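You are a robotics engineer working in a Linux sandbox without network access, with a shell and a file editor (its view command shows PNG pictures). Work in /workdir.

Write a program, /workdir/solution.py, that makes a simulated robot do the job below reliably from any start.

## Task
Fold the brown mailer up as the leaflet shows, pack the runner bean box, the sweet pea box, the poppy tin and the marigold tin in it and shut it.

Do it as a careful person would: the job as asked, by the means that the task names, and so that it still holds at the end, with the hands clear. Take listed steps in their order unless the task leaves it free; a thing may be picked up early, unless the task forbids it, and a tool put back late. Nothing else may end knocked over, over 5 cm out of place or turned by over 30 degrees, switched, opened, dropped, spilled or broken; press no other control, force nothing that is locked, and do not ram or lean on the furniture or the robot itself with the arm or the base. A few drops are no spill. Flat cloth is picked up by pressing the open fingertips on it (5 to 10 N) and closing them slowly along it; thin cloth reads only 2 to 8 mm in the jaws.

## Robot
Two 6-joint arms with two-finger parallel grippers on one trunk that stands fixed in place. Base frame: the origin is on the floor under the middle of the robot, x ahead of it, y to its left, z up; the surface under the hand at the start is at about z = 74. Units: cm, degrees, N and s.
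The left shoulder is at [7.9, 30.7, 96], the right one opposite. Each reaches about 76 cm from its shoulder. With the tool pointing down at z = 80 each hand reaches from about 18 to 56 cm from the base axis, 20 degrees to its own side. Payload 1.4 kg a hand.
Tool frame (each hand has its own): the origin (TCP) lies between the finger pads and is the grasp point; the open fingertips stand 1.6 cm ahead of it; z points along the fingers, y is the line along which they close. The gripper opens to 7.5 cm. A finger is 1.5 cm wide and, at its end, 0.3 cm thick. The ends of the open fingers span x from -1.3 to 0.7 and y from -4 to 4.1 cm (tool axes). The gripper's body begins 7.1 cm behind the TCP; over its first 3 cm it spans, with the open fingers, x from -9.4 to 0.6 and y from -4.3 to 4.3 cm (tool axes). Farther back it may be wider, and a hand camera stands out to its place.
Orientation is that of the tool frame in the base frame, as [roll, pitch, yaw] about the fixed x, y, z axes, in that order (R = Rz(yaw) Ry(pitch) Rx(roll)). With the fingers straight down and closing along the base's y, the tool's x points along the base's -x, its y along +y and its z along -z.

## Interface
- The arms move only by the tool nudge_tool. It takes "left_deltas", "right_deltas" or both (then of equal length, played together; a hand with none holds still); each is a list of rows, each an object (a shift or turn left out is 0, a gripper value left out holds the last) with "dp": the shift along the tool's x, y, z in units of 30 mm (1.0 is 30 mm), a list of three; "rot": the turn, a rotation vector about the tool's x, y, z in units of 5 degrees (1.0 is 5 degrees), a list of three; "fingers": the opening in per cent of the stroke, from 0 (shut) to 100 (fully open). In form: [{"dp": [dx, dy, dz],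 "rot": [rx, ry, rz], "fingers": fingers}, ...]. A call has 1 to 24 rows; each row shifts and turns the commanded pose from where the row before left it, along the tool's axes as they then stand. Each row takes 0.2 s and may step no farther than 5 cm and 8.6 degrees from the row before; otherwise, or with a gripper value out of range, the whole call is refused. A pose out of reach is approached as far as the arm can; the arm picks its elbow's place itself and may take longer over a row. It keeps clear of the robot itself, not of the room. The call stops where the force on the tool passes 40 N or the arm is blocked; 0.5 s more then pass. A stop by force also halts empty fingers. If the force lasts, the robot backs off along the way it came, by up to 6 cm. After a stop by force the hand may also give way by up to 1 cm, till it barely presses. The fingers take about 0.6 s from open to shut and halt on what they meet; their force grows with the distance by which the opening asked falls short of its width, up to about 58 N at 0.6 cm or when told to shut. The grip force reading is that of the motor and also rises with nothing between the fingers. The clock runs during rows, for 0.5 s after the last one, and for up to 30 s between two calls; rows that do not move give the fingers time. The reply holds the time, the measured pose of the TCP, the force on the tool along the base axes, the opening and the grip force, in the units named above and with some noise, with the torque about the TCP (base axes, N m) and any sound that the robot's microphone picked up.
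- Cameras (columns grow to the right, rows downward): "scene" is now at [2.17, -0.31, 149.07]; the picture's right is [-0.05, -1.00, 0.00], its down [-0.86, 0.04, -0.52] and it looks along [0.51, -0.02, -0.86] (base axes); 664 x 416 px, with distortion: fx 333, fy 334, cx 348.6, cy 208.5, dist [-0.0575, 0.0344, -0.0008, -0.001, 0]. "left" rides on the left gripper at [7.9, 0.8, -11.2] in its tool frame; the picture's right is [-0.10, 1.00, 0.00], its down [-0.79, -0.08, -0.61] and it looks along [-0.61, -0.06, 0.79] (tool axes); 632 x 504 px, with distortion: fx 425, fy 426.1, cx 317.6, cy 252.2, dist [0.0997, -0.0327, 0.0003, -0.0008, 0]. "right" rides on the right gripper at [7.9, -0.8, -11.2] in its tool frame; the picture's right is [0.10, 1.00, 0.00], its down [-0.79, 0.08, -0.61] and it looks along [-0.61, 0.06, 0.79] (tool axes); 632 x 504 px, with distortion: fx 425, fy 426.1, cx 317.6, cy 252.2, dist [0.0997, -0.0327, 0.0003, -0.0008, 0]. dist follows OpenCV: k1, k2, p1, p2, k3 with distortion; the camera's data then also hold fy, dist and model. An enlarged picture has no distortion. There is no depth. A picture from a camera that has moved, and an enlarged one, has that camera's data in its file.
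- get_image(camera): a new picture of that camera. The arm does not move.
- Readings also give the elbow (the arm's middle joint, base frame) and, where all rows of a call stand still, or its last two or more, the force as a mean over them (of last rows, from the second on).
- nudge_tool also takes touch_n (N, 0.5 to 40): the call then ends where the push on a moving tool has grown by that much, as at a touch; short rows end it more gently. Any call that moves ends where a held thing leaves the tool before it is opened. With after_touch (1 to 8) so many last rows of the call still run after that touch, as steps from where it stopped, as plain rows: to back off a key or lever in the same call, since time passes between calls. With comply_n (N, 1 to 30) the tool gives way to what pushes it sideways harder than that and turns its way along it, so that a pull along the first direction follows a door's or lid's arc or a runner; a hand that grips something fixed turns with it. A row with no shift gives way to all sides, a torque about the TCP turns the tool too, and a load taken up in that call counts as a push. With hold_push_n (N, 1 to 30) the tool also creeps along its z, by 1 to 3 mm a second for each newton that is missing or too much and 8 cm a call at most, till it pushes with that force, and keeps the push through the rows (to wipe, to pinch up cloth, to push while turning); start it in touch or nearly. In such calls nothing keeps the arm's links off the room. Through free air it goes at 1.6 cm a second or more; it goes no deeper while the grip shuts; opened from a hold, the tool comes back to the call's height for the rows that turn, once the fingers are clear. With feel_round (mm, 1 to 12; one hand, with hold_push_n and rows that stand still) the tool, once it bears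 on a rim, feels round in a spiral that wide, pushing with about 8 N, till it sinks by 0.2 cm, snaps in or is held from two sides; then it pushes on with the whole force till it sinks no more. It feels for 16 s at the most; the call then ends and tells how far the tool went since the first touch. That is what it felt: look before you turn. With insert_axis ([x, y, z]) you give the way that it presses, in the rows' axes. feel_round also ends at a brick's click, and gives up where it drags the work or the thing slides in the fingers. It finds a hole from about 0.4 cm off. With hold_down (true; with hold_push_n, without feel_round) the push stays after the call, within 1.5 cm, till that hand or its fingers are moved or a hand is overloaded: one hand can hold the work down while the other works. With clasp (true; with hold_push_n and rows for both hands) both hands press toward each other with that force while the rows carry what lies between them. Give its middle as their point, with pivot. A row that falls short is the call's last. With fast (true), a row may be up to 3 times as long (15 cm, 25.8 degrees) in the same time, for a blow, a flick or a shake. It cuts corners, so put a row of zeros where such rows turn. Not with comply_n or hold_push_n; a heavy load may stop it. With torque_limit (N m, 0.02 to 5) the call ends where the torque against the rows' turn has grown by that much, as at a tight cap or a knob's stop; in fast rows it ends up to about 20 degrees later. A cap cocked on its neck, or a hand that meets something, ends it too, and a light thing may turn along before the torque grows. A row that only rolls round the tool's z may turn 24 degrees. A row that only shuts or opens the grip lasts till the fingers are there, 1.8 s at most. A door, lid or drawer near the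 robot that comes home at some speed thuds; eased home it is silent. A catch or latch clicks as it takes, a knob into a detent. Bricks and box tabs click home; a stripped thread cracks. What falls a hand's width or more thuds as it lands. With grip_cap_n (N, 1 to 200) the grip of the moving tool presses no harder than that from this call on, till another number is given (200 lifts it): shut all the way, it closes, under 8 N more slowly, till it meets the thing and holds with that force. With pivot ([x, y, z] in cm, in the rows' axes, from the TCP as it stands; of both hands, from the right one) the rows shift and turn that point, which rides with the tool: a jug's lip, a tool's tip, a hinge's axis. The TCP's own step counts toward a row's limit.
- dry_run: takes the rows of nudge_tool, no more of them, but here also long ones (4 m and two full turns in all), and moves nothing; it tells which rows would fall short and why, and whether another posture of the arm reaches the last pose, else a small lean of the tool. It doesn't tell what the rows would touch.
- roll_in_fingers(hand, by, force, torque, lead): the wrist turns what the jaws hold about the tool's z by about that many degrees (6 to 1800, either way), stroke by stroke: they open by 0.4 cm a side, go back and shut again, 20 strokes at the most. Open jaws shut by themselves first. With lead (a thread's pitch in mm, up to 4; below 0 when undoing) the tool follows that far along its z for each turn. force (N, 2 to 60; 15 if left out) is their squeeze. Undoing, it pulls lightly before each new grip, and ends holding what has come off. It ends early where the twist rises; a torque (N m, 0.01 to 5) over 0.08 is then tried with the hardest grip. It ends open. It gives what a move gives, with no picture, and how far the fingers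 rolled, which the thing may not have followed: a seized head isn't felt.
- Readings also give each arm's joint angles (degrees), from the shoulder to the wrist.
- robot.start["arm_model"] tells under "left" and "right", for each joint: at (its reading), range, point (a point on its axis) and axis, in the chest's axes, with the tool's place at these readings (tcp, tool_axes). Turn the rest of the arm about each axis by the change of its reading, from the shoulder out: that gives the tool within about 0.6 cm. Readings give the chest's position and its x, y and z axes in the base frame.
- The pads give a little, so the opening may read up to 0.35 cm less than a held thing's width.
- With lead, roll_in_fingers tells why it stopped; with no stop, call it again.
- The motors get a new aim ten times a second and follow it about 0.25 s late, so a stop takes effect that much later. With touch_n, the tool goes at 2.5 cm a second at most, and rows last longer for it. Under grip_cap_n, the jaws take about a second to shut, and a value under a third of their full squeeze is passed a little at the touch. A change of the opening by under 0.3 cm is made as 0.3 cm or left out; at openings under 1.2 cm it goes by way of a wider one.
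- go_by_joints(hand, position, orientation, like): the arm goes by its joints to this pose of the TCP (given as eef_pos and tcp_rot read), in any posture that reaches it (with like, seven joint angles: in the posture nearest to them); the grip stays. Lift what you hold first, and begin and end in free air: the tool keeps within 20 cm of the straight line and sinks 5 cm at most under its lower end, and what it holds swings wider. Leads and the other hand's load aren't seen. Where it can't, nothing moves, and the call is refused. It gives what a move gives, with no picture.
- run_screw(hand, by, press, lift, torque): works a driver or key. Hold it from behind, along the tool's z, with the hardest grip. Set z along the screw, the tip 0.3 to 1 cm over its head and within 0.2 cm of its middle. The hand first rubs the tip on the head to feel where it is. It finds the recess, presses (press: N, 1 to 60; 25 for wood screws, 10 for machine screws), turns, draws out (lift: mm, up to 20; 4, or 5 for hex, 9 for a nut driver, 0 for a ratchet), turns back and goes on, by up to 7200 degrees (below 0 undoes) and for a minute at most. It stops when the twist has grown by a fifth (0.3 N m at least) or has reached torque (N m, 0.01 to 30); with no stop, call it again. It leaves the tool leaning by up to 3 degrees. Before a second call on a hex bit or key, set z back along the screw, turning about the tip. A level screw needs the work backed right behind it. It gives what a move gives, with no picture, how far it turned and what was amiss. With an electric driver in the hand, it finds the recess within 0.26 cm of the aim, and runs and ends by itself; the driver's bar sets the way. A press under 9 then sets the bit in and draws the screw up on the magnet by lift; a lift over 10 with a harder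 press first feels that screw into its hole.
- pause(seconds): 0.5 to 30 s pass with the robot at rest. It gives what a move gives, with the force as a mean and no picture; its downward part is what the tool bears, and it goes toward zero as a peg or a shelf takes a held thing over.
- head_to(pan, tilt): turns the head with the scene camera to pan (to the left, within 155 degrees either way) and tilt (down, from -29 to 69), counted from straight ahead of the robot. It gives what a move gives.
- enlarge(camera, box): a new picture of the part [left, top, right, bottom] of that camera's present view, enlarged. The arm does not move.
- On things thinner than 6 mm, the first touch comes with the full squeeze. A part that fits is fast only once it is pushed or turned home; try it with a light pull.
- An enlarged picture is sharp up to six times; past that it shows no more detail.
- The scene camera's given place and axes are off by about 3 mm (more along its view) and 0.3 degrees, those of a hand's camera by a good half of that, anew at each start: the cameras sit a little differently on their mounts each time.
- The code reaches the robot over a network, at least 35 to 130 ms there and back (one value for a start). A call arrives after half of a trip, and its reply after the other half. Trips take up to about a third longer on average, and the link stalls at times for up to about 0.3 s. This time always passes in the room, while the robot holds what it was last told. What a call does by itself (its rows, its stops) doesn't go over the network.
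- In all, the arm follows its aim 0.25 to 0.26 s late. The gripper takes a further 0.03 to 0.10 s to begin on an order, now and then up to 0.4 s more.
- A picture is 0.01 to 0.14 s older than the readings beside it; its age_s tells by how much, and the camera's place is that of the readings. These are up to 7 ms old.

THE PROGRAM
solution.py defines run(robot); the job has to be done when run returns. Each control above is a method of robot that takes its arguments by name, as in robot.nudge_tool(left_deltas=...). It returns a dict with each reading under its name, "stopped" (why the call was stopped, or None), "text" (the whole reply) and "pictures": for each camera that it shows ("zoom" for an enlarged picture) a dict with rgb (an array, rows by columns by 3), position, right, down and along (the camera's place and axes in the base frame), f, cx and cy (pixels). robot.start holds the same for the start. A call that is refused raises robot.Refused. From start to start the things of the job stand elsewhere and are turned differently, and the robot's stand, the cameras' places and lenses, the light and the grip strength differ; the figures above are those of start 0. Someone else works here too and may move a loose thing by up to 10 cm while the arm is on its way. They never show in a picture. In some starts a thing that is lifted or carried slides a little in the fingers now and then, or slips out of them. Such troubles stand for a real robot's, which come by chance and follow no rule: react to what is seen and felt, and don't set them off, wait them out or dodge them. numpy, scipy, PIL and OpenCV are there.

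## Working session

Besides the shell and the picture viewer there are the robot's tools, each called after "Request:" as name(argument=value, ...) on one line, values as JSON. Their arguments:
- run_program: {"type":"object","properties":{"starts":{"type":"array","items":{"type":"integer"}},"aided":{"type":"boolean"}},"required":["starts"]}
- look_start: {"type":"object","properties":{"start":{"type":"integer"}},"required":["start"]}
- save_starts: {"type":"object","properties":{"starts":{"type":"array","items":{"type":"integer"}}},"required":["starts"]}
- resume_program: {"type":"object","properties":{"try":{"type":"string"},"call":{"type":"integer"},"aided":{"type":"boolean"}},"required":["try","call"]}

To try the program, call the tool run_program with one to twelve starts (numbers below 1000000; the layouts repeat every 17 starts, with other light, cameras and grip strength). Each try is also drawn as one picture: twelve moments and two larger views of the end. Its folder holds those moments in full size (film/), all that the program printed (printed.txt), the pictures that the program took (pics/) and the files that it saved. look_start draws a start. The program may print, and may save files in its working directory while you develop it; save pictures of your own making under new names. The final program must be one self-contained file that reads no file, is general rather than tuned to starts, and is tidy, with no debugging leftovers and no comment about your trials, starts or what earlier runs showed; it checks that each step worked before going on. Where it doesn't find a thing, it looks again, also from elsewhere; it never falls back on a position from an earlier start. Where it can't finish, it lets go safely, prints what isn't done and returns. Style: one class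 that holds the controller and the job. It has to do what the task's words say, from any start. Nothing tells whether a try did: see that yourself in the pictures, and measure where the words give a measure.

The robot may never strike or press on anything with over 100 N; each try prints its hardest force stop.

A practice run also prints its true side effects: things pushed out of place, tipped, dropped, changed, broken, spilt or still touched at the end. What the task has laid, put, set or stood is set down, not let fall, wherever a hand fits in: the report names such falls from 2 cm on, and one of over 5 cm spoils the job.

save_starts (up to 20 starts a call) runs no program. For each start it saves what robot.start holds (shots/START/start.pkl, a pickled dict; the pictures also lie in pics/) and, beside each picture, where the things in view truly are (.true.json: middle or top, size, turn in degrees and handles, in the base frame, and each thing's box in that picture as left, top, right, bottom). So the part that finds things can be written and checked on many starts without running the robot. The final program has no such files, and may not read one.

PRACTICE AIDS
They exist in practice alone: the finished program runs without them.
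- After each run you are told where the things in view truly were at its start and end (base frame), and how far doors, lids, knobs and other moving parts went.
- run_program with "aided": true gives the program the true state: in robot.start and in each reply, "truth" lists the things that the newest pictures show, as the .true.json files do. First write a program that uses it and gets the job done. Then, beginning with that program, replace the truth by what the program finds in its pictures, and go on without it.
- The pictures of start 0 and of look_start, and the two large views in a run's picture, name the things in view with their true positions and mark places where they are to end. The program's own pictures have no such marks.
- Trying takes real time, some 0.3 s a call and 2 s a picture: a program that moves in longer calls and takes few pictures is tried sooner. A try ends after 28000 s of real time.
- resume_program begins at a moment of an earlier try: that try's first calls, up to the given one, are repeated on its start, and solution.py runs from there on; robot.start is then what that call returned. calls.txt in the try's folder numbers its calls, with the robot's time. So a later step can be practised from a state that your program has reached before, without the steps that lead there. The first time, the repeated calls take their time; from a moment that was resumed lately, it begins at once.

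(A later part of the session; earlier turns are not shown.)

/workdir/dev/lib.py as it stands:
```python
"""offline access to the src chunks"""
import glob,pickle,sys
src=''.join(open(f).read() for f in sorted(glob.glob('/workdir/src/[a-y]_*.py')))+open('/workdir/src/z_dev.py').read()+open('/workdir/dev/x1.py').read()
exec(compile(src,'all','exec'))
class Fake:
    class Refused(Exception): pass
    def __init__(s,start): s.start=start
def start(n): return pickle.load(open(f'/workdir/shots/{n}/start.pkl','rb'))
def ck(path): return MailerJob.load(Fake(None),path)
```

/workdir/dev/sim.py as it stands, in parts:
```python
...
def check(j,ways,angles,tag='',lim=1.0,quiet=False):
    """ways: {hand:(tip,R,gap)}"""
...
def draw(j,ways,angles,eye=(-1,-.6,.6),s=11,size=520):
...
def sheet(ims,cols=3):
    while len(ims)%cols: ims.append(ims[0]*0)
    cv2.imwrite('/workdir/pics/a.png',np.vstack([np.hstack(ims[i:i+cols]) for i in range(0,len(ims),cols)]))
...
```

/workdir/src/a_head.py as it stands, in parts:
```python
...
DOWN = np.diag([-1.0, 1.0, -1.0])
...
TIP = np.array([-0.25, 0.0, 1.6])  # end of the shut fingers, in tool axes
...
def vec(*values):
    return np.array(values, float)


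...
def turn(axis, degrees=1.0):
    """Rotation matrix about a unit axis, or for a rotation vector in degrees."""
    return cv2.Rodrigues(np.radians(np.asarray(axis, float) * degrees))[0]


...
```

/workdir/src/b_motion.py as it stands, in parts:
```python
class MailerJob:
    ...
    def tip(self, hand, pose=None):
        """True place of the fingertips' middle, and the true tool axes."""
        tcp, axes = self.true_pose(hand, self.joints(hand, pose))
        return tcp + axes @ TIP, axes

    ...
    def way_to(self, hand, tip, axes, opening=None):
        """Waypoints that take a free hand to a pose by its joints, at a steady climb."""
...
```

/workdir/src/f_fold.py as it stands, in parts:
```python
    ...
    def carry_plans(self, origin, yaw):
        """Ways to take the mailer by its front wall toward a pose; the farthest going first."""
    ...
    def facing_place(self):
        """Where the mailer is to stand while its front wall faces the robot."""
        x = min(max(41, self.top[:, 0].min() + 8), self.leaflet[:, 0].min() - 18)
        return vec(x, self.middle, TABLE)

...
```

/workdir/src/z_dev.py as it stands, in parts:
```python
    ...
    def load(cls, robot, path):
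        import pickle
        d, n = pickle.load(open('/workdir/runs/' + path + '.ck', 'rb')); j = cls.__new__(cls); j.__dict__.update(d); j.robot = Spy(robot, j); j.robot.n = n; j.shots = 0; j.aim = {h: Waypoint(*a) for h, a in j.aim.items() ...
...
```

Request:
run_program(starts=[0,6,13,16], aided=true)

```text
start 0: the program ran to its end; ended at 267 s after 135 calls; force stops 0; side effects: none; picture: runs/059_start0/film.png
truly, at the start (base frame, cm): brown mailer middle [55.4, -15.8, 74.1], turned 89.0 degrees; runner bean box middle [48.2, 15.4, 75.0], turned -145.0 degrees; brown mailer inside top [55.0, -15.8, 74.3], turned 89.0 degrees; sweet pea box middle [37.2, 35.2, 74.9], turned -101.0 degrees; poppy tin middle [38.3, -37.8, 74.8], turned -77.0 degrees; marigold tin middle [47.8, -45.8, 74.8], turned -144.0 degrees; brown mailer tuck flap middle [30.4, -15.3, 74.1], turned to -0.0 degrees (shut 90.0, open 0.0); brown mailer left lid wing middle [38.1, -26.5, 74.1], turned to 0.0 degrees (shut 90.0, open 0.0); brown mailer lid middle [38.5, -15.5, 74.1], turned to -0.0 degrees (shut 90.0, open 0.0); brown mailer back wall middle [46.8, -15.6, 74.1], turned to -0.0 degrees (shut 90.0, open 0.0); brown mailer left back ear middle [46.7, -27.9, 74.1], turned to 0.0 degrees (shut 90.0, open 0.0); brown mailer right lid wing middle [38.6, -4.4, 74.1], turned to 0.0 degrees (shut 90.0, open 0.0); brown mailer right back ear middle [47.3, -3.4, 74.1], turned to 0.0 degrees (shut 90.0, open 0.0); brown mailer left outer wall middle [55.1, -28.8, 74.1], turned to -0.0 degrees (shut 90.0, open 0.0); brown mailer left inner wall middle [55.0, -35.2, 74.1], turned to 0.0 degrees (shut 90.0, open 0.0); brown mailer right outer wall middle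 [55.7, -2.8, 74.1], turned to -0.0 degrees (shut 90.0, open 0.0)
truly, at the end (base frame, cm): brown mailer middle [41.2, -0.9, 74.1], turned -90.0 degrees; runner bean box middle [39.3, 49.4, 75.0], turned -150.0 degrees; brown mailer inside top [41.6, -0.9, 74.3], turned -90.0 degrees; sweet pea box middle [37.2, 35.2, 74.9], turned -101.0 degrees; poppy tin middle [38.3, -37.8, 74.8], turned -77.0 degrees; marigold tin middle [47.8, -45.8, 74.8], turned -144.0 degrees; brown mailer right inner wall middle [41.0, -20.3, 74.2], turned to 0.0 degrees (shut 90.0, open 0.0); brown mailer left inner wall middle [41.3, 18.5, 74.2], turned to 0.0 degrees (shut 90.0, open 0.0); brown mailer right front ear middle [34.6, -13.0, 76.9], turned to -13.3 degrees (shut 90.0, open 0.0); brown mailer right wall top middle [41.0, -17.2, 74.2], turned to 0.1 degrees (shut 90.0, open 0.0); brown mailer left front ear middle [34.8, 11.3, 76.9], turned to -13.3 degrees (shut 90.0, open 0.0); brown mailer left wall top middle [41.3, 15.3, 74.2], turned to 0.2 degrees (shut 90.0, open 0.0); brown mailer right outer wall middle [41.1, -13.9, 74.2], turned to 0.0 degrees (shut 90.0, open 0.0); brown mailer right lid wing middle [48.6, -12.1, 85.4], turned to 0.7 degrees (shut 90.0, open 0.0); brown mailer left outer wall middle [41.3, 12.1, 74.2], turned to 0.2 degrees (shut 90.0, open 0.0); brown mailer right back ear middle [47.2, -13.2, 76.9], turned to -0.8 degrees (shut 90.0, open 0.0)
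truly, parts that move: brown mailer tuck flap turns from 90 (shut) to 0 (open) degrees: -0 at the start, -0 to 0.2 on the way, 0.2 at the end; brown mailer left lid wing turns from 90 (shut) to 0 (open) degrees: 0 at the start, 0 to 0.4 on the way, 0.4 at the end; brown mailer lid turns from 90 (shut) to 0 (open) degrees: -0 at the start, -0.1 to 1.1 on the way, 0.8 at the end; brown mailer back wall turns from 90 (shut) to 0 (open) degrees: -0 at the start, -0 to 142.7 on the way, 79.9 at the end; brown mailer left back ear turns from 90 (shut) to 0 (open) degrees: 0 at the start, -0.8 to 0.4 on the way, -0.8 at the end; brown mailer right lid wing turns from 90 (shut) to 0 (open) degrees: 0 at the start, 0 to 1.3 on the way, 0.7 at the end; brown mailer right back ear turns from 90 (shut) to 0 (open) degrees: 0 at the start, -13.9 to 0.1 on the way, -0.8 at the end; brown mailer left outer wall turns from 90 (shut) to 0 (open) degrees: -0 at the start, -0 to 1 on the way, 0.2 at the end

start 6: the program ran to its end; ended at 241 s after 182 calls; force stops 0; side effects: none; picture: runs/059_start6/film.png
truly, at the start (base frame, cm): brown mailer middle [46.3, -3.5, 74.1], turned -104.0 degrees; runner bean box middle [61.3, 25.4, 75.0], turned -72.0 degrees; brown mailer inside top [46.7, -3.6, 74.3], turned -104.0 degrees; sweet pea box middle [38.4, 27.0, 74.9], turned -17.0 degrees; poppy tin middle [58.5, -40.3, 74.8], turned -125.0 degrees; marigold tin middle [50.7, -28.8, 74.8], turned -82.0 degrees; brown mailer left front ear middle [41.1, 10.4, 74.1], turned to -0.0 degrees (shut 90.0, open 0.0); brown mailer front wall middle [38.1, -1.4, 74.1], turned to 0.0 degrees (shut 90.0, open 0.0); brown mailer left outer wall middle [49.5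, 9.1, 74.1], turned to -0.0 degrees (shut 90.0, open 0.0); brown mailer left wall top middle [50.3, 12.3, 74.1], turned to 0.0 degrees (shut 90.0, open 0.0); brown mailer left inner wall middle [51.1, 15.4, 74.1], turned to 0.0 degrees (shut 90.0, open 0.0); brown mailer right front ear middle [35.2, -13.3, 74.1], turned to -0.0 degrees (shut 90.0, open 0.0); brown mailer left back ear middle [57.5, 6.3, 74.1], turned to 0.0 degrees (shut 90.0, open 0.0); brown mailer back wall middle [54.6, -5.6, 74.1], turned to -0.0 degrees (shut 90.0, open 0.0); brown mailer right inner wall middle [41.6, -22.3, 74.1], turned to 0.0 degrees (shut 90.0, open 0.0); brown mailer right outer wall middle [43.2, -16.1, 74.1], turned to -0.0 degrees (shut 90.0, open 0.0)
truly, at the end (base frame, cm): brown mailer middle [46.3, -3.5, 74.1], turned -104.0 degrees; runner bean box middle [61.3, 25.4, 75.0], turned -72.0 degrees; brown mailer inside top [46.7, -3.6, 74.3], turned -104.0 degrees; sweet pea box middle [39.8, 41.4, 74.9], turned 19.0 degrees; poppy tin middle [58.5, -40.3, 74.8], turned -125.0 degrees; marigold tin middle [37.8, -52.2, 74.8], turned 145.0 degrees; brown mailer left inner wall middle [51.1, 15.4, 74.1], turned to 0.0 degrees (shut 90.0, open 0.0); brown mailer left wall top middle [50.3, 12.3, 74.1], turned to 0.0 degrees (shut 90.0, open 0.0); brown mailer left front ear middle [41.1, 10.4, 74.1], turned to -0.0 degrees (shut 90.0, open 0.0); brown mailer left outer wall middle [49.5, 9.1, 74.1], turned to -0.0 degrees (shut 90.0, open 0.0); brown mailer left back ear middle [57.5, 6.3, 74.1], turned to 0.0 degrees (shut 90.0, open 0.0); brown mailer right inner wall middle [41.6, -22.3, 74.1], turned to 0.0 degrees (shut 90.0, open 0.0); brown mailer right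 wall top middle [42.4, -19.2, 74.1], turned to 0.0 degrees (shut 90.0, open 0.0); brown mailer left lid wing middle [65.5, 3.1, 74.1], turned to 0.0 degrees (shut 90.0, open 0.0); brown mailer front wall middle [38.1, -1.4, 74.1], turned to 0.0 degrees (shut 90.0, open 0.0); brown mailer right front ear middle [35.2, -13.3, 74.1], turned to -0.0 degrees (shut 90.0, open 0.0)
truly, parts that move: brown mailer left front ear turns from 90 (shut) to 0 (open) degrees: -0 at the start, -0 to -0 on the way, -0 at the end; brown mailer front wall turns from 90 (shut) to 0 (open) degrees: 0 at the start, 0 to 0 on the way, 0 at the end; brown mailer left outer wall turns from 90 (shut) to 0 (open) degrees: -0 at the start, -0 to -0 on the way, -0 at the end; brown mailer left wall top turns from 90 (shut) to 0 (open) degrees: 0 at the start, 0 to 0 on the way, 0 at the end; brown mailer left inner wall turns from 90 (shut) to 0 (open) degrees: 0 at the start, 0 to 0 on the way, 0 at the end; brown mailer right front ear turns from 90 (shut) to 0 (open) degrees: -0 at the start, -0 to -0 on the way, -0 at the end; brown mailer left back ear turns from 90 (shut) to 0 (open) degrees: 0 at the start, 0 to 0 on the way, 0 at the end; brown mailer back wall turns from 90 (shut) to 0 (open) degrees: -0 at the start, -0 to -0 on the way, -0 at the end
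FAILED Unfinished('the packs could not be laid aside')

start 13: the program ran to its end; ended at 260 s after 151 calls; force stops 0; side effects: none; picture: runs/059_start13/film.png
truly, at the start (base frame, cm): brown mailer middle [27.0, 11.5, 74.1], turned -123.0 degrees; runner bean box middle [42.6, 44.3, 75.0], turned -136.0 degrees; brown mailer inside top [27.3, 11.3, 74.3], turned -123.0 degrees; sweet pea box middle [31.2, 42.4, 74.9], turned -174.0 degrees; poppy tin middle [41.3, -24.1, 74.8], turned -62.0 degrees; marigold tin middle [23.2, -31.4, 74.8], turned -159.0 degrees; brown mailer right back ear middle [27.4, -3.3, 74.1], turned to 0.0 degrees (shut 90.0, open 0.0); brown mailer right outer wall middle [19.9, 0.6, 74.1], turned to -0.0 degrees (shut 90.0, open 0.0); brown mailer right lid wing middle [35.2, -7.1, 74.1], turned to 0.0 degrees (shut 90.0, open 0.0); brown mailer right wall top middle [18.1, -2.1, 74.1], turned to 0.0 degrees (shut 90.0, open 0.0); brown mailer right inner wall middle [16.4, -4.8, 74.1], turned to 0.0 degrees (shut 90.0, open 0.0); brown mailer back wall middle [34.2, 6.8, 74.1], turned to -0.0 degrees (shut 90.0, open 0.0); brown mailer left front ear middle [26.6, 26.4, 74.1], turned to -0.0 degrees (shut 90.0, open 0.0); brown mailer lid middle [41.2, 2.3, 74.1], turned to -0.0 degrees (shut 90.0, open 0.0); brown mailer left outer wall middle [34.1, 22.4, 74.1], turned to -0.0 degrees (shut 90.0, open 0.0); brown mailer left wall top middle [35.8, 25.1, 74.1], turned to 0.0 degrees (shut 90.0, open 0.0)
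truly, at the end (base frame, cm): brown mailer middle [34.2, 3.1, 74.9], turned -124.0 degrees; runner bean box middle [42.6, 44.3, 75.0], turned -136.0 degrees; brown mailer inside top [34.5, 2.9, 75.0], turned -124.0 degrees; sweet pea box middle [32.1, 54.6, 74.9], turned -137.0 degrees; poppy tin middle [51.3, -39.3, 74.8], turned -12.0 degrees; marigold tin middle [37.8, -43.1, 74.8], turned -144.0 degrees; brown mailer left front ear middle [34.7, 17.4, 77.7], turned to 0.0 degrees (shut 90.0, open 0.0); brown mailer right inner wall middle [23.4, -13.1, 74.9], turned to -0.0 degrees (shut 90.0, open 0.0); brown mailer left inner wall middle [44.9, 19.3, 75.0], turned to 0.0 degrees (shut 90.0, open 0.0); brown mailer left wall top middle [43.2, 16.6, 75.0], turned to -0.0 degrees (shut 90.0, open 0.0); brown mailer right lid wing middle [42.2, -15.5, 74.2], turned to 0.1 degrees (shut 90.0, open 0.0); brown mailer right wall top middle [25.2, -10.4, 74.9], turned to -0.0 degrees (shut 90.0, open 0.0); brown mailer right back ear middle [34.4, -11.7, 74.2], turned to 0.1 degrees (shut 90.0, open 0.0); brown mailer left outer wall middle [41.4, 13.9, 74.9], turned to 0.6 degrees (shut 90.0, open 0.0); brown mailer front wall middle [27.9, 7.3, 77.7], turned to 40.1 degrees (shut 90.0, open 0.0); brown mailer right outer wall middle [27.0, -7.7, 74.9], turned to 0.1 degrees (shut 90.0, open 0.0)
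truly, parts that move: brown mailer right back ear turns from 90 (shut) to 0 (open) degrees: 0 at the start, 0 to 0.1 on the way, 0.1 at the end; brown mailer right outer wall turns from 90 (shut) to 0 (open) degrees: -0 at the start, -0 to 0.6 on the way, 0.1 at the end; brown mailer right lid wing turns from 90 (shut) to 0 (open) degrees: 0 at the start, 0 to 0.1 on the way, 0.1 at the end; brown mailer right wall top turns from 90 (shut) to 0 (open) degrees: 0 at the start, 0 to 0 on the way, -0 at the end; brown mailer right inner wall turns from 90 (shut) to 0 (open) degrees: 0 at the start, 0 to 0 on the way, -0 at the end; brown mailer back wall turns from 90 (shut) to 0 (open) degrees: -0 at the start, -0 to 9 on the way, 7.3 at the end; brown mailer left front ear turns from 90 (shut) to 0 (open) degrees: -0 at the start, -0 to 0.1 on the way, 0 at the end; brown mailer lid turns from 90 (shut) to 0 (open) degrees: -0 at the start, -0 to 0.3 on the way, 0.3 at the end
FAILED IndexError('list index out of range')

start 16: the program ran to its end; ended at 356 s after 211 calls; force stops 0; side effects: seed mailer flap is still touched; seed mailer left dust is still touched; seed mailer does not stay where it was left; picture: runs/059_start16/film.png
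truly, at the start (base frame, cm): brown mailer middle [41.5, 8.9, 74.1], turned 59.0 degrees; runner bean box middle [64.0, 35.4, 75.0], turned 46.0 degrees; brown mailer inside top [41.1, 9.1, 74.3], turned 59.0 degrees; sweet pea box middle [45.1, 36.9, 74.9], turned -119.0 degrees; poppy tin middle [53.7, -19.9, 74.8], turned -43.0 degrees; marigold tin middle [32.1, -18.4, 74.8], turned 1.0 degrees; brown mailer left inner wall middle [31.6, -7.8, 74.1], turned to 0.0 degrees (shut 90.0, open 0.0); brown mailer left wall top middle [33.2, -5.1, 74.1], turned to 0.0 degrees (shut 90.0, open 0.0); brown mailer left outer wall middle [34.9, -2.3, 74.1], turned to -0.0 degrees (shut 90.0, open 0.0); brown mailer left front ear middle [42.5, -5.9, 74.1], turned to -0.0 degrees (shut 90.0, open 0.0); brown mailer left back ear middle [28.0, 2.6, 74.1], turned to 0.0 degrees (shut 90.0, open 0.0); brown mailer left lid wing middle [21.2, 8.0, 74.1], turned to 0.0 degrees (shut 90.0, open 0.0); brown mailer front wall middle [48.8, 4.6, 74.1], turned to 0.0 degrees (shut 90.0, open 0.0); brown mailer back wall middle [34.1, 13.2, 74.1], turned to -0.0 degrees (shut 90.0, open 0.0); brown mailer lid middle [26.9, 17.5, 74.1], turned to -0.0 degrees (shut 90.0, open 0.0); brown mailer right lid wing middle [32.4, 27.1, 74.1], turned to 0.0 degrees (shut 90.0, open 0.0)
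truly, at the end (base frame, cm): brown mailer middle [39.1, 51.8, 81.3], turned 0.0 degrees; runner bean box middle [53.0, 66.6, 75.0], turned 1.0 degrees; brown mailer inside top [39.1, 52.0, 81.6], turned 0.0 degrees; sweet pea box middle [31.6, 23.6, 74.9], turned 156.0 degrees; poppy tin middle [37.4, -43.4, 74.8], turned -23.0 degrees; marigold tin middle [51.3, -43.3, 74.8], turned -106.0 degrees; brown mailer left lid wing middle [28.5, 50.7, 95.3], turned to -4.9 degrees (shut 90.0, open 0.0); brown mailer left back ear middle [27.1, 55.1, 87.9], turned to -1.0 degrees (shut 90.0, open 0.0); brown mailer tuck flap middle [39.8, 47.7, 101.7], turned to -40.3 degrees (shut 90.0, open 0.0); brown mailer lid middle [39.6, 50.6, 94.7], turned to 9.4 degrees (shut 90.0, open 0.0); brown mailer left outer wall middle [26.1, 51.9, 81.7], turned to 0.0 degrees (shut 90.0, open 0.0); brown mailer left wall top middle [22.9, 51.9, 81.9], turned to -0.0 degrees (shut 90.0, open 0.0); brown mailer left inner wall middle [19.7, 52.0, 82.0], turned to -0.0 degrees (shut 90.0, open 0.0); brown mailer left front ear middle [26.8, 45.3, 79.7], turned to -12.7 degrees (shut 90.0, open 0.0); brown mailer back wall middle [39.4, 54.9, 87.5], turned to 74.9 degrees (shut 90.0, open 0.0); brown mailer front wall middle [39.0, 45.5, 79.7], turned to 85.8 degrees (shut 90.0, open 0.0)
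truly, parts that move: brown mailer left inner wall turns from 90 (shut) to 0 (open) degrees: 0 at the start, 0 to 0 on the way, -0 at the end; brown mailer left wall top turns from 90 (shut) to 0 (open) degrees: 0 at the start, 0 to 0 on the way, -0 at the end; brown mailer left outer wall turns from 90 (shut) to 0 (open) degrees: -0 at the start, -1.2 to 1.6 on the way, 0 at the end; brown mailer left front ear turns from 90 (shut) to 0 (open) degrees: -0 at the start, -30.3 to 0.6 on the way, -12.7 at the end; brown mailer left back ear turns from 90 (shut) to 0 (open) degrees: 0 at the start, -12.8 to 0.1 on the way, -1 at the end; brown mailer left lid wing turns from 90 (shut) to 0 (open) degrees: 0 at the start, -8.2 to 1.4 on the way, -4.9 at the end; brown mailer front wall turns from 90 (shut) to 0 (open) degrees: 0 at the start, 0 to 148.9 on the way, 85.8 at the end; brown mailer back wall turns from 90 (shut) to 0 (open) degrees: -0 at the start, -0 to 142.2 on the way, 74.9 at the end
```

```bash
cd /workdir; for d in runs/059_*; do echo == $d; grep -v -e ' take ' -e ' gap ' -e 'set down True' -e calibrated $d/log.txt | sed 's/array//g; s/np.float64//g' | cut -c1-170; done
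```

```text
== runs/059_start0
[52/40] CHECKPOINT cal 059_start0 call 40
[52/41] table [ 27.5 -62. ] [98. 57.] leaflet [ 77. -27.] [94.5 21.5]
[54/46] stage runner bean box [48. 15.] [40.   49.75]
[76/61] run [39.3 49.4 75. ]/-150 swe [37.2 35.2 74.9]/-101 pop [ 38.3 -37.8  74.8]/-77 mar [ 47.8 -45.8  74.8]/-144 box -0.1 0.1 0.1/0
[76/62] CHECKPOINT clear 059_start0 call 62
[76/62] slide 40.3 -> 5.3 [([11.4, 11.9]), ([-9.1, 22.7])] 9 [15, 0, 15, 0]
[94/66] !! ['right hand out of reach, approached as far as the arm can: row 3 (row 3: joint 4 at its end (1 is at the shoul']
[102/72] slide 18.2 -> 6.3 [([15.6, -6.4]), ([-9.1, 22.7])] 8 [0, 0, 0, 0]
[118/79] slide 8.6 -> 1.9 [([-15.6,  -6.4]), ([ 9.1, 22.7])] 9 [40, 0, 15, 0]
[139/89] placed [41.68  4.05 74.  ] 178.43840052417355 box -0.4 0.0 0.2/-0
[139/89] CHECKPOINT A 059_start0 call 89
[152/93] rocked {bw:30} box -0.4 0.9 3.1/-0 tilt 31
[162/97] front over {bw:29 rfe:-6 fw:138 lfe:-6} l(2.7 -3.4 2.1) F(2 -4 11) box -0.5 0.0 0.1/-0
[170/99] back over {bw:137 rbe:-2 rfe:-6 fw:139} r(3.5 1.4 4.0) F(-1 4 6) box -0.5 0.0 0.1/-0
[171/100] pressed {bw:140 rbe:-6 rfe:-10 fw:142} r(3.4 1.3 3.7) F(0 4 8) l(2.7 -3.3 1.8) F(2 -8 18) box -0.5 0.0 0.1/-0
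[220/103] back free {bw:84 rfe:-28 fw:148 lfe:-28} r(3.1 16.9 4.9) F(0 -0 -1) box -0.5 0.0 0.1/-0
[223/104] walls {bw:82 rfe:-13 fw:89 lfe:-13} box -0.3 2.2 0.2/5
[227/111] PEEK walls 41.9 1.8/-177 back:82 rfe:-13 front:89 lfe:-13 stale 13 
[227/111] CHECKPOINT walls 059_start0 call 111
[227/111] carry left 7
[248/123] PEEK carried 41.3 -0.2/-112 back:81 rfe:-13 front:88 lfe:-13 stale 7 
[248/123] carry left 9
[266/135] PEEK carried 41.2 -0.9/-90 back:80 rfe:-13 front:86 lfe:-13 stale 6 
[266/135] CHECKPOINT B 059_start0 call 135
== runs/059_start13
[52/41] CHECKPOINT cal 059_start13 call 41
[52/42] table [ 18.5 -53. ] [83.5 66.5] leaflet [57.5 -3.5] [79.5 48. ]
[53/52] stage sweet pea box [31. 42.] [32.   54.38]
[74/68] stage marigold tin [ 24. -32.] [ 38.   -43.62]
[96/84] stage poppy tin [ 42. -25.] [ 52.   -39.62]
[101/86] not seen poppy tin 1
[107/93] stage poppy tin [ 35. -19.] [ 52.   -39.62]
[132/109] run [42.6 44.3 75. ]/-136 swe [32.1 54.6 74.9]/-137 pop [ 51.3 -39.3  74.8]/-12 mar [ 37.8 -43.1  74.8]/-144 box -0.3 -0.2 0.1/-0
[132/110] CHECKPOINT clear 059_start13 call 110
[132/110] slide 19.3 -> 0.3 [([-11.4,  11.9]), ([ 9.1, 22.7])] 9 [0, 0, 15, 15]
[152/117] placed [33.16 10.16 74.  ] -176.09911376988487 box -0.2 -0.0 0.2/0
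[152/117] CHECKPOINT A 059_start13 call 117
[165/121] rocked {bw:3} box -0.2 -0.0 0.5/0 tilt 3
[176/125] front over {bw:4 fw:50} l(0.8 -4.5 0.2) F(1 -7 8) box -0.2 1.1 0.1/1
[184/127] back over {bw:5 fw:41} r(1.6 1.5 2.7) F(3 2 2) box -0.2 1.3 0.7/0 tilt 5
[185/128] pressed {bw:5 fw:41} r(1.8 1.5 1.6) F(3 1 3) l(0.9 -4.0 0.1) F(-1 -11 15) box -0.1 1.4 0.7/0 tilt 5
[234/131] back free {bw:5 fw:41} r(1.3 16.8 4.8) F(0 0 -1) box -0.1 1.4 0.7/0 tilt 5
[237/132] walls {bw:8 fw:41} box 0.2 2.5 0.9/1 tilt 8
[242/139] PEEK walls 33.1 7.7/-175 back:8 front:41 stale 10 tilt 8
[242/139] CHECKPOINT walls 059_start13 call 139
[242/139] carry left 6
[259/151] PEEK carried 34.2 3.1/-124 back:7 front:40 stale 6 tilt 7
Traceback (most recent call last):
  File "solution.py", line 1403, in run
    try: f(robot)
         ~^^^^^^^
  File "solution.py", line 1417, in run
    to_B(j); j.save('B')
    ~~~~^^^
  File "solution.py", line 1410, in to_B
    j.carry(j.facing_place(),-90); j.park(); j.peek('carried')
    ~~~~~~~^^^^^^^^^^^^^^^^^^^^^^
  File "solution.py", line 1087, in carry
    first, last = way[0], way[-1]
                  ~~~^^^
IndexError: list index out of range
== runs/059_start16
[55/42] CHECKPOINT cal 059_start16 call 42
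[55/43] table [ 22.5 -52. ] [93.5 67. ] leaflet [ 70.  -15.5] [90.  33.5]
[56/58] stage sweet pea box [45. 37.] [40.   46.75]
[81/74] stage runner bean box [64. 36.] [52.   54.75]
[103/90] stage poppy tin [ 54. -20.] [ 38.   -43.25]
[128/106] stage marigold tin [ 32. -18.] [ 52.   -43.25]
[151/122] run [52.  54.5 75. ]/29 swe [40.2 46.6 74.9]/-154 pop [ 37.4 -43.4  74.8]/-23 mar [ 51.3 -43.3  74.8]/-106 box -0.2 -0.1 0.1/-1
[151/123] CHECKPOINT clear 059_start16 call 123
[151/123] slide 23.4 -> 3.2 [([15.6,  6.4]), ([-15.6,  -6.4])] 8 [0, 0, 15, 15]
[173/131] slide 4.4 -> 0.9 [([-11.4,  11.9]), ([15.6, -6.4])] 9 [0, 28, 0, 28]
[193/139] placed [38.7  -1.42 74.  ] 1.8442302999732336 box 0.2 -0.4 0.2/0
[193/139] CHECKPOINT A 059_start16 call 139
[206/143] rocked {bw:31} box 0.1 0.6 3.1/0 tilt 31
[216/147] front over {lfe:-7 fw:138 bw:29 rfe:-7} r(-2.6 -3.2 2.5) F(-2 -7 8) box 0.2 -0.3 0.1/0
[225/149] back over {lfe:-8 lbe:-2 fw:140 bw:137} l(-3.3 1.5 4.0) F(-2 4 5) box 0.2 -0.3 0.1/-1
[226/150] pressed {lfe:-13 lbe:-6 fw:143 bw:140} l(-3.3 1.3 3.7) F(-1 5 8) r(-2.7 -3.0 2.2) F(-2 -7 16) box 0.2 -0.3 0.1/-1
[275/153] back free {lfe:-30 fw:149 bw:84 rfe:-30} l(-3.2 16.9 4.8) F(-3 -1 1) box 0.2 -0.3 0.1/-1
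[278/154] walls {lfe:-15 fw:89 bw:82 rfe:-15} box -0.1 1.5 0.2/-4
[282/161] PEEK walls 38.6 0.1/-2 lfe:-15 front:89 back:82 rfe:-15 stale 11 
[282/161] CHECKPOINT walls 059_start16 call 161
[282/161] carry right 7
[303/173] PEEK carried 40.4 2.4/-68 lfe:-15 front:89 back:81 rfe:-15 stale 8 
[303/173] carry left 9
[319/185] PEEK carried 39.2 48.3/-1 lfe:-15 lw:-7 front:87 back:74 lid:4 flap:-27 rfe:-15 stale 6 tilt 33
[319/185] carry left 9
[336/198] PEEK carried 38.2 52.1/-1 lfe:-15 lw:-8 front:86 back:75 lid:9 flap:-41 rfe:-15 stale 6 tilt 41
[336/198] carry left 9
[356/211] PEEK carried 39.1 51.8/0 lfe:-13 lw:-5 front:86 back:75 lid:9 flap:-40 rfe:-15 stale 6 tilt 40
[356/211] CHECKPOINT B 059_start16 call 211
== runs/059_start6
[53/40] CHECKPOINT cal 059_start6 call 40
[53/41] table [ 27.5 -62.5] [98.  56.5] leaflet [ 78.  -27.5] [94.5 20.5]
[55/51] stage marigold tin [ 51. -29.] [ 38.  -52.5]
[82/67] stage sweet pea box [38. 27.] [40.  41.5]
[102/83] stage runner bean box [61. 25.] [52.  47.5]
[111/85] !! ['left hand out of reach, approached as far as the arm can: row 9 (row 9: joint 3 at its end (1 is at the should']
[118/94] stage runner bean box [61. 25.] [52.  47.5]
[127/96] !! ['left hand out of reach, approached as far as the arm can: row 9 (row 9: joint 3 at its end (1 is at the should']
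[134/105] stage runner bean box [61. 25.] [52.  47.5]
[143/107] !! ['left hand out of reach, approached as far as the arm can: row 9 (row 9: joint 3 at its end (1 is at the should']
[150/116] stage runner bean box [61. 25.] [52.  47.5]
[159/118] !! ['left hand out of reach, approached as far as the arm can: row 9 (row 9: joint 3 at its end (1 is at the should']
[166/127] stage runner bean box [61. 25.] [52.  47.5]
[171/128] !! ['left hand out of reach, approached as far as the arm can: row 19 (row 19: joint 4 at its end (1 is at the shou']
[178/137] stage runner bean box [61. 25.] [52.  47.5]
[187/139] !! ['left hand out of reach, approached as far as the arm can: row 9 (row 9: joint 3 at its end (1 is at the should']
[193/148] stage runner bean box [61. 25.] [52.  47.5]
[202/150] !! ['left hand out of reach, approached as far as the arm can: row 9 (row 9: joint 3 at its end (1 is at the should']
[209/159] stage runner bean box [61. 25.] [52.  47.5]
[215/160] !! ['left hand out of reach, approached as far as the arm can: row 19 (row 19: joint 4 at its end (1 is at the shou']
[221/169] stage runner bean box [61. 25.] [52.  47.5]
[226/170] !! ['left hand out of reach, approached as far as the arm can: row 19 (row 19: joint 4 at its end (1 is at the shou']
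[233/179] stage runner bean box [61. 25.] [52.  47.5]
[238/180] !! ['left hand out of reach, approached as far as the arm can: row 19 (row 19: joint 4 at its end (1 is at the shou']
Traceback (most recent call last):
  File "solution.py", line 1403, in run
    try: f(robot)
         ~^^^^^^^
  File "solution.py", line 1414, in run
    j.clear_table(); packs(j); j.scene(); j.save('clear')
    ~~~~~~~~~~~~~^^
  File "solution.py", line 896, in clear_table
    raise Unfinished("the packs could not be laid aside")
<run_path>.Unfinished: the packs could not be laid aside
```

```bash
cd /workdir; sed -n '174,186p' runs/059_start16/calls.txt | tr '\n' ';'; python3 - <<'E'
import pickle,glob,cv2,numpy as np
fs=sorted(glob.glob('/workdir/runs/059_start16/look*.pkl'))[:3]
ims=[pickle.load(open(f,'rb'))['pic']['rgb'][:,:,::-1] for f in fs]
fl=sorted(glob.glob('/workdir/runs/059_start16/film/*'))[-3:]; print(fl)
cv2.imwrite('/workdir/pics/a.png',np.vstack([np.hstack([cv2.resize(i,(560,350)) for i in ims]),np.hstack([cv2.resize(cv2.imread(f),(560,350)) for f in fl])]))
E
```

```text
174 308.7 s nudge_tool;175 309.8 s nudge_tool;176 312.4 s nudge_tool;177 313.8 s nudge_tool;178 314.7 s nudge_tool;179 318.1 s nudge_tool;180 318.9 s nudge_tool;181 319.0 s get_image;182 319.1 s enlarge;183 319.2 s enlarge;184 319.3 s enlarge;185 319.4 s enlarge;186 321.7 s nudge_tool;['/workdir/runs/059_start16/film/09_282s.png', '/workdir/runs/059_start16/film/10_336s.png', '/workdir/runs/059_start16/film/11_356s.png']
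```

View /workdir/pics/a.png

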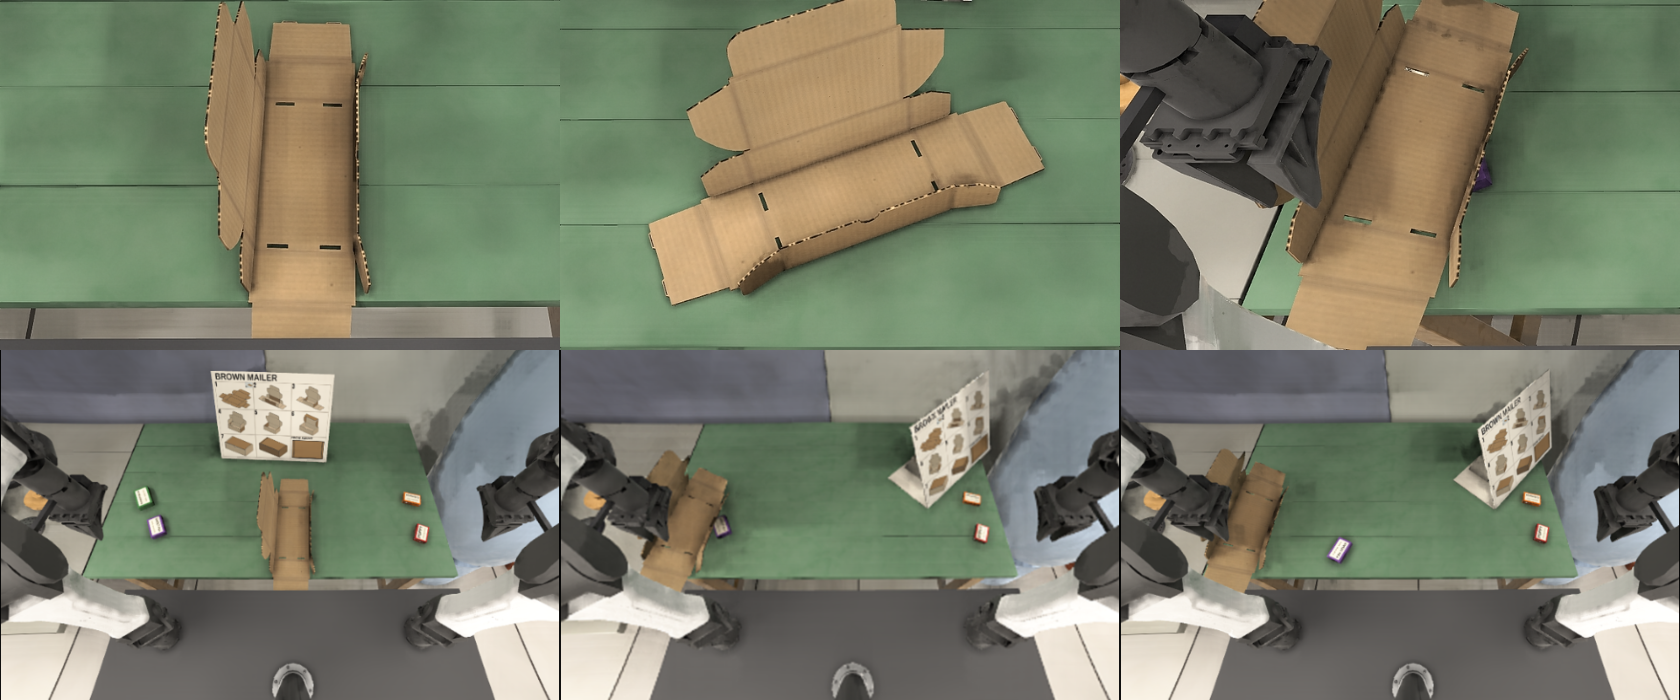

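```bash
cd /workdir; cat > /tmp/a.py <<'E'
exec(open('/workdir/dev/sim.py').read())
j=ck('059_start16/walls'); L=pickle.load(open(sorted(glob.glob('runs/059_start16/look*.pkl'))[1],'rb'))
j.origin,j.axes,j.angles=L['origin'],L['axes'],L['angles']
_,hand,way=j.carry_plans(j.facing_place(),-90)[0]
print(hand,way[0].tip,way[0].axes,way[-1].tip)
o,a=j.facing_place(),turn(Z,-90)
W=j.way_to(hand,way[0].tip-7*way[0].axes[:,2],way[0].axes,4)
for w in W+[way[0]._replace(opening=4)]: check(j,{hand:w},j.angles,'in',lim=2)
j.origin,j.axes=o,a; last=way[-1]
P=[last._replace(opening=3),last._replace(tip=last.tip-7*last.axes[:,2],opening=3)]; P.append(P[-1]._replace(tip=np.r_[P[-1].tip[:2],87]))
j.aim[hand]=P[-1]; j.command[hand]=(P[-1].tip-P[-1].axes@TIP,P[-1].axes)
for w in P+j.way_to(hand,vec(26,46,96),DOWN,3): check(j,{hand:w},j.angles,'out',lim=2)
sheet([draw(j,{hand:P[0]},j.angles),draw(j,{hand:P[0]},j.angles,eye=(0,1,.2))],2)
E
python3 /tmp/a.py
```

```text
left [33.98  3.04 77.09] [[-0.37  0.93  0.02]
 [ 0.93  0.37  0.01]
 [ 0.    0.02 -1.  ]] [35.28  6.75 77.09]
in l q[-20  10  99  71  90 -32] m17
in l q[ -7  16  96  68  90 -29] m20
in l q[  7  22  93  65  91 -27] m23
in l q[ 20  27  89  63  91 -25] m25 finger/flap 1.2 body/flap 1.1
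in l q[ 33  33  86  61  91 -23] m27 finger/flap 1.3 body/flap 1.6
in l q[ 47  38  82  59  91 -21] m29
in l q[ 47  44  89  47  91 -21] m41 finger/front 1.9
out l q[ 44  39  98  42  91 -46] m46 finger/front 1.4
out l q[ 44  32  92  55  91 -46] m33
out l q[ 44  30  88  61  91 -46] m27
out l q[ 30  28  89  65  92 -47] m23
out l q[ 17  23  91  66  91 -44] m22
out l q[  5  18  94  68  91 -42] m20
out l q[ -8  14  97  70  91 -39] m18
out l q[-21   9  99  72  90 -36] m16
out l q[-33   4 102  75  90 -33] m13
```

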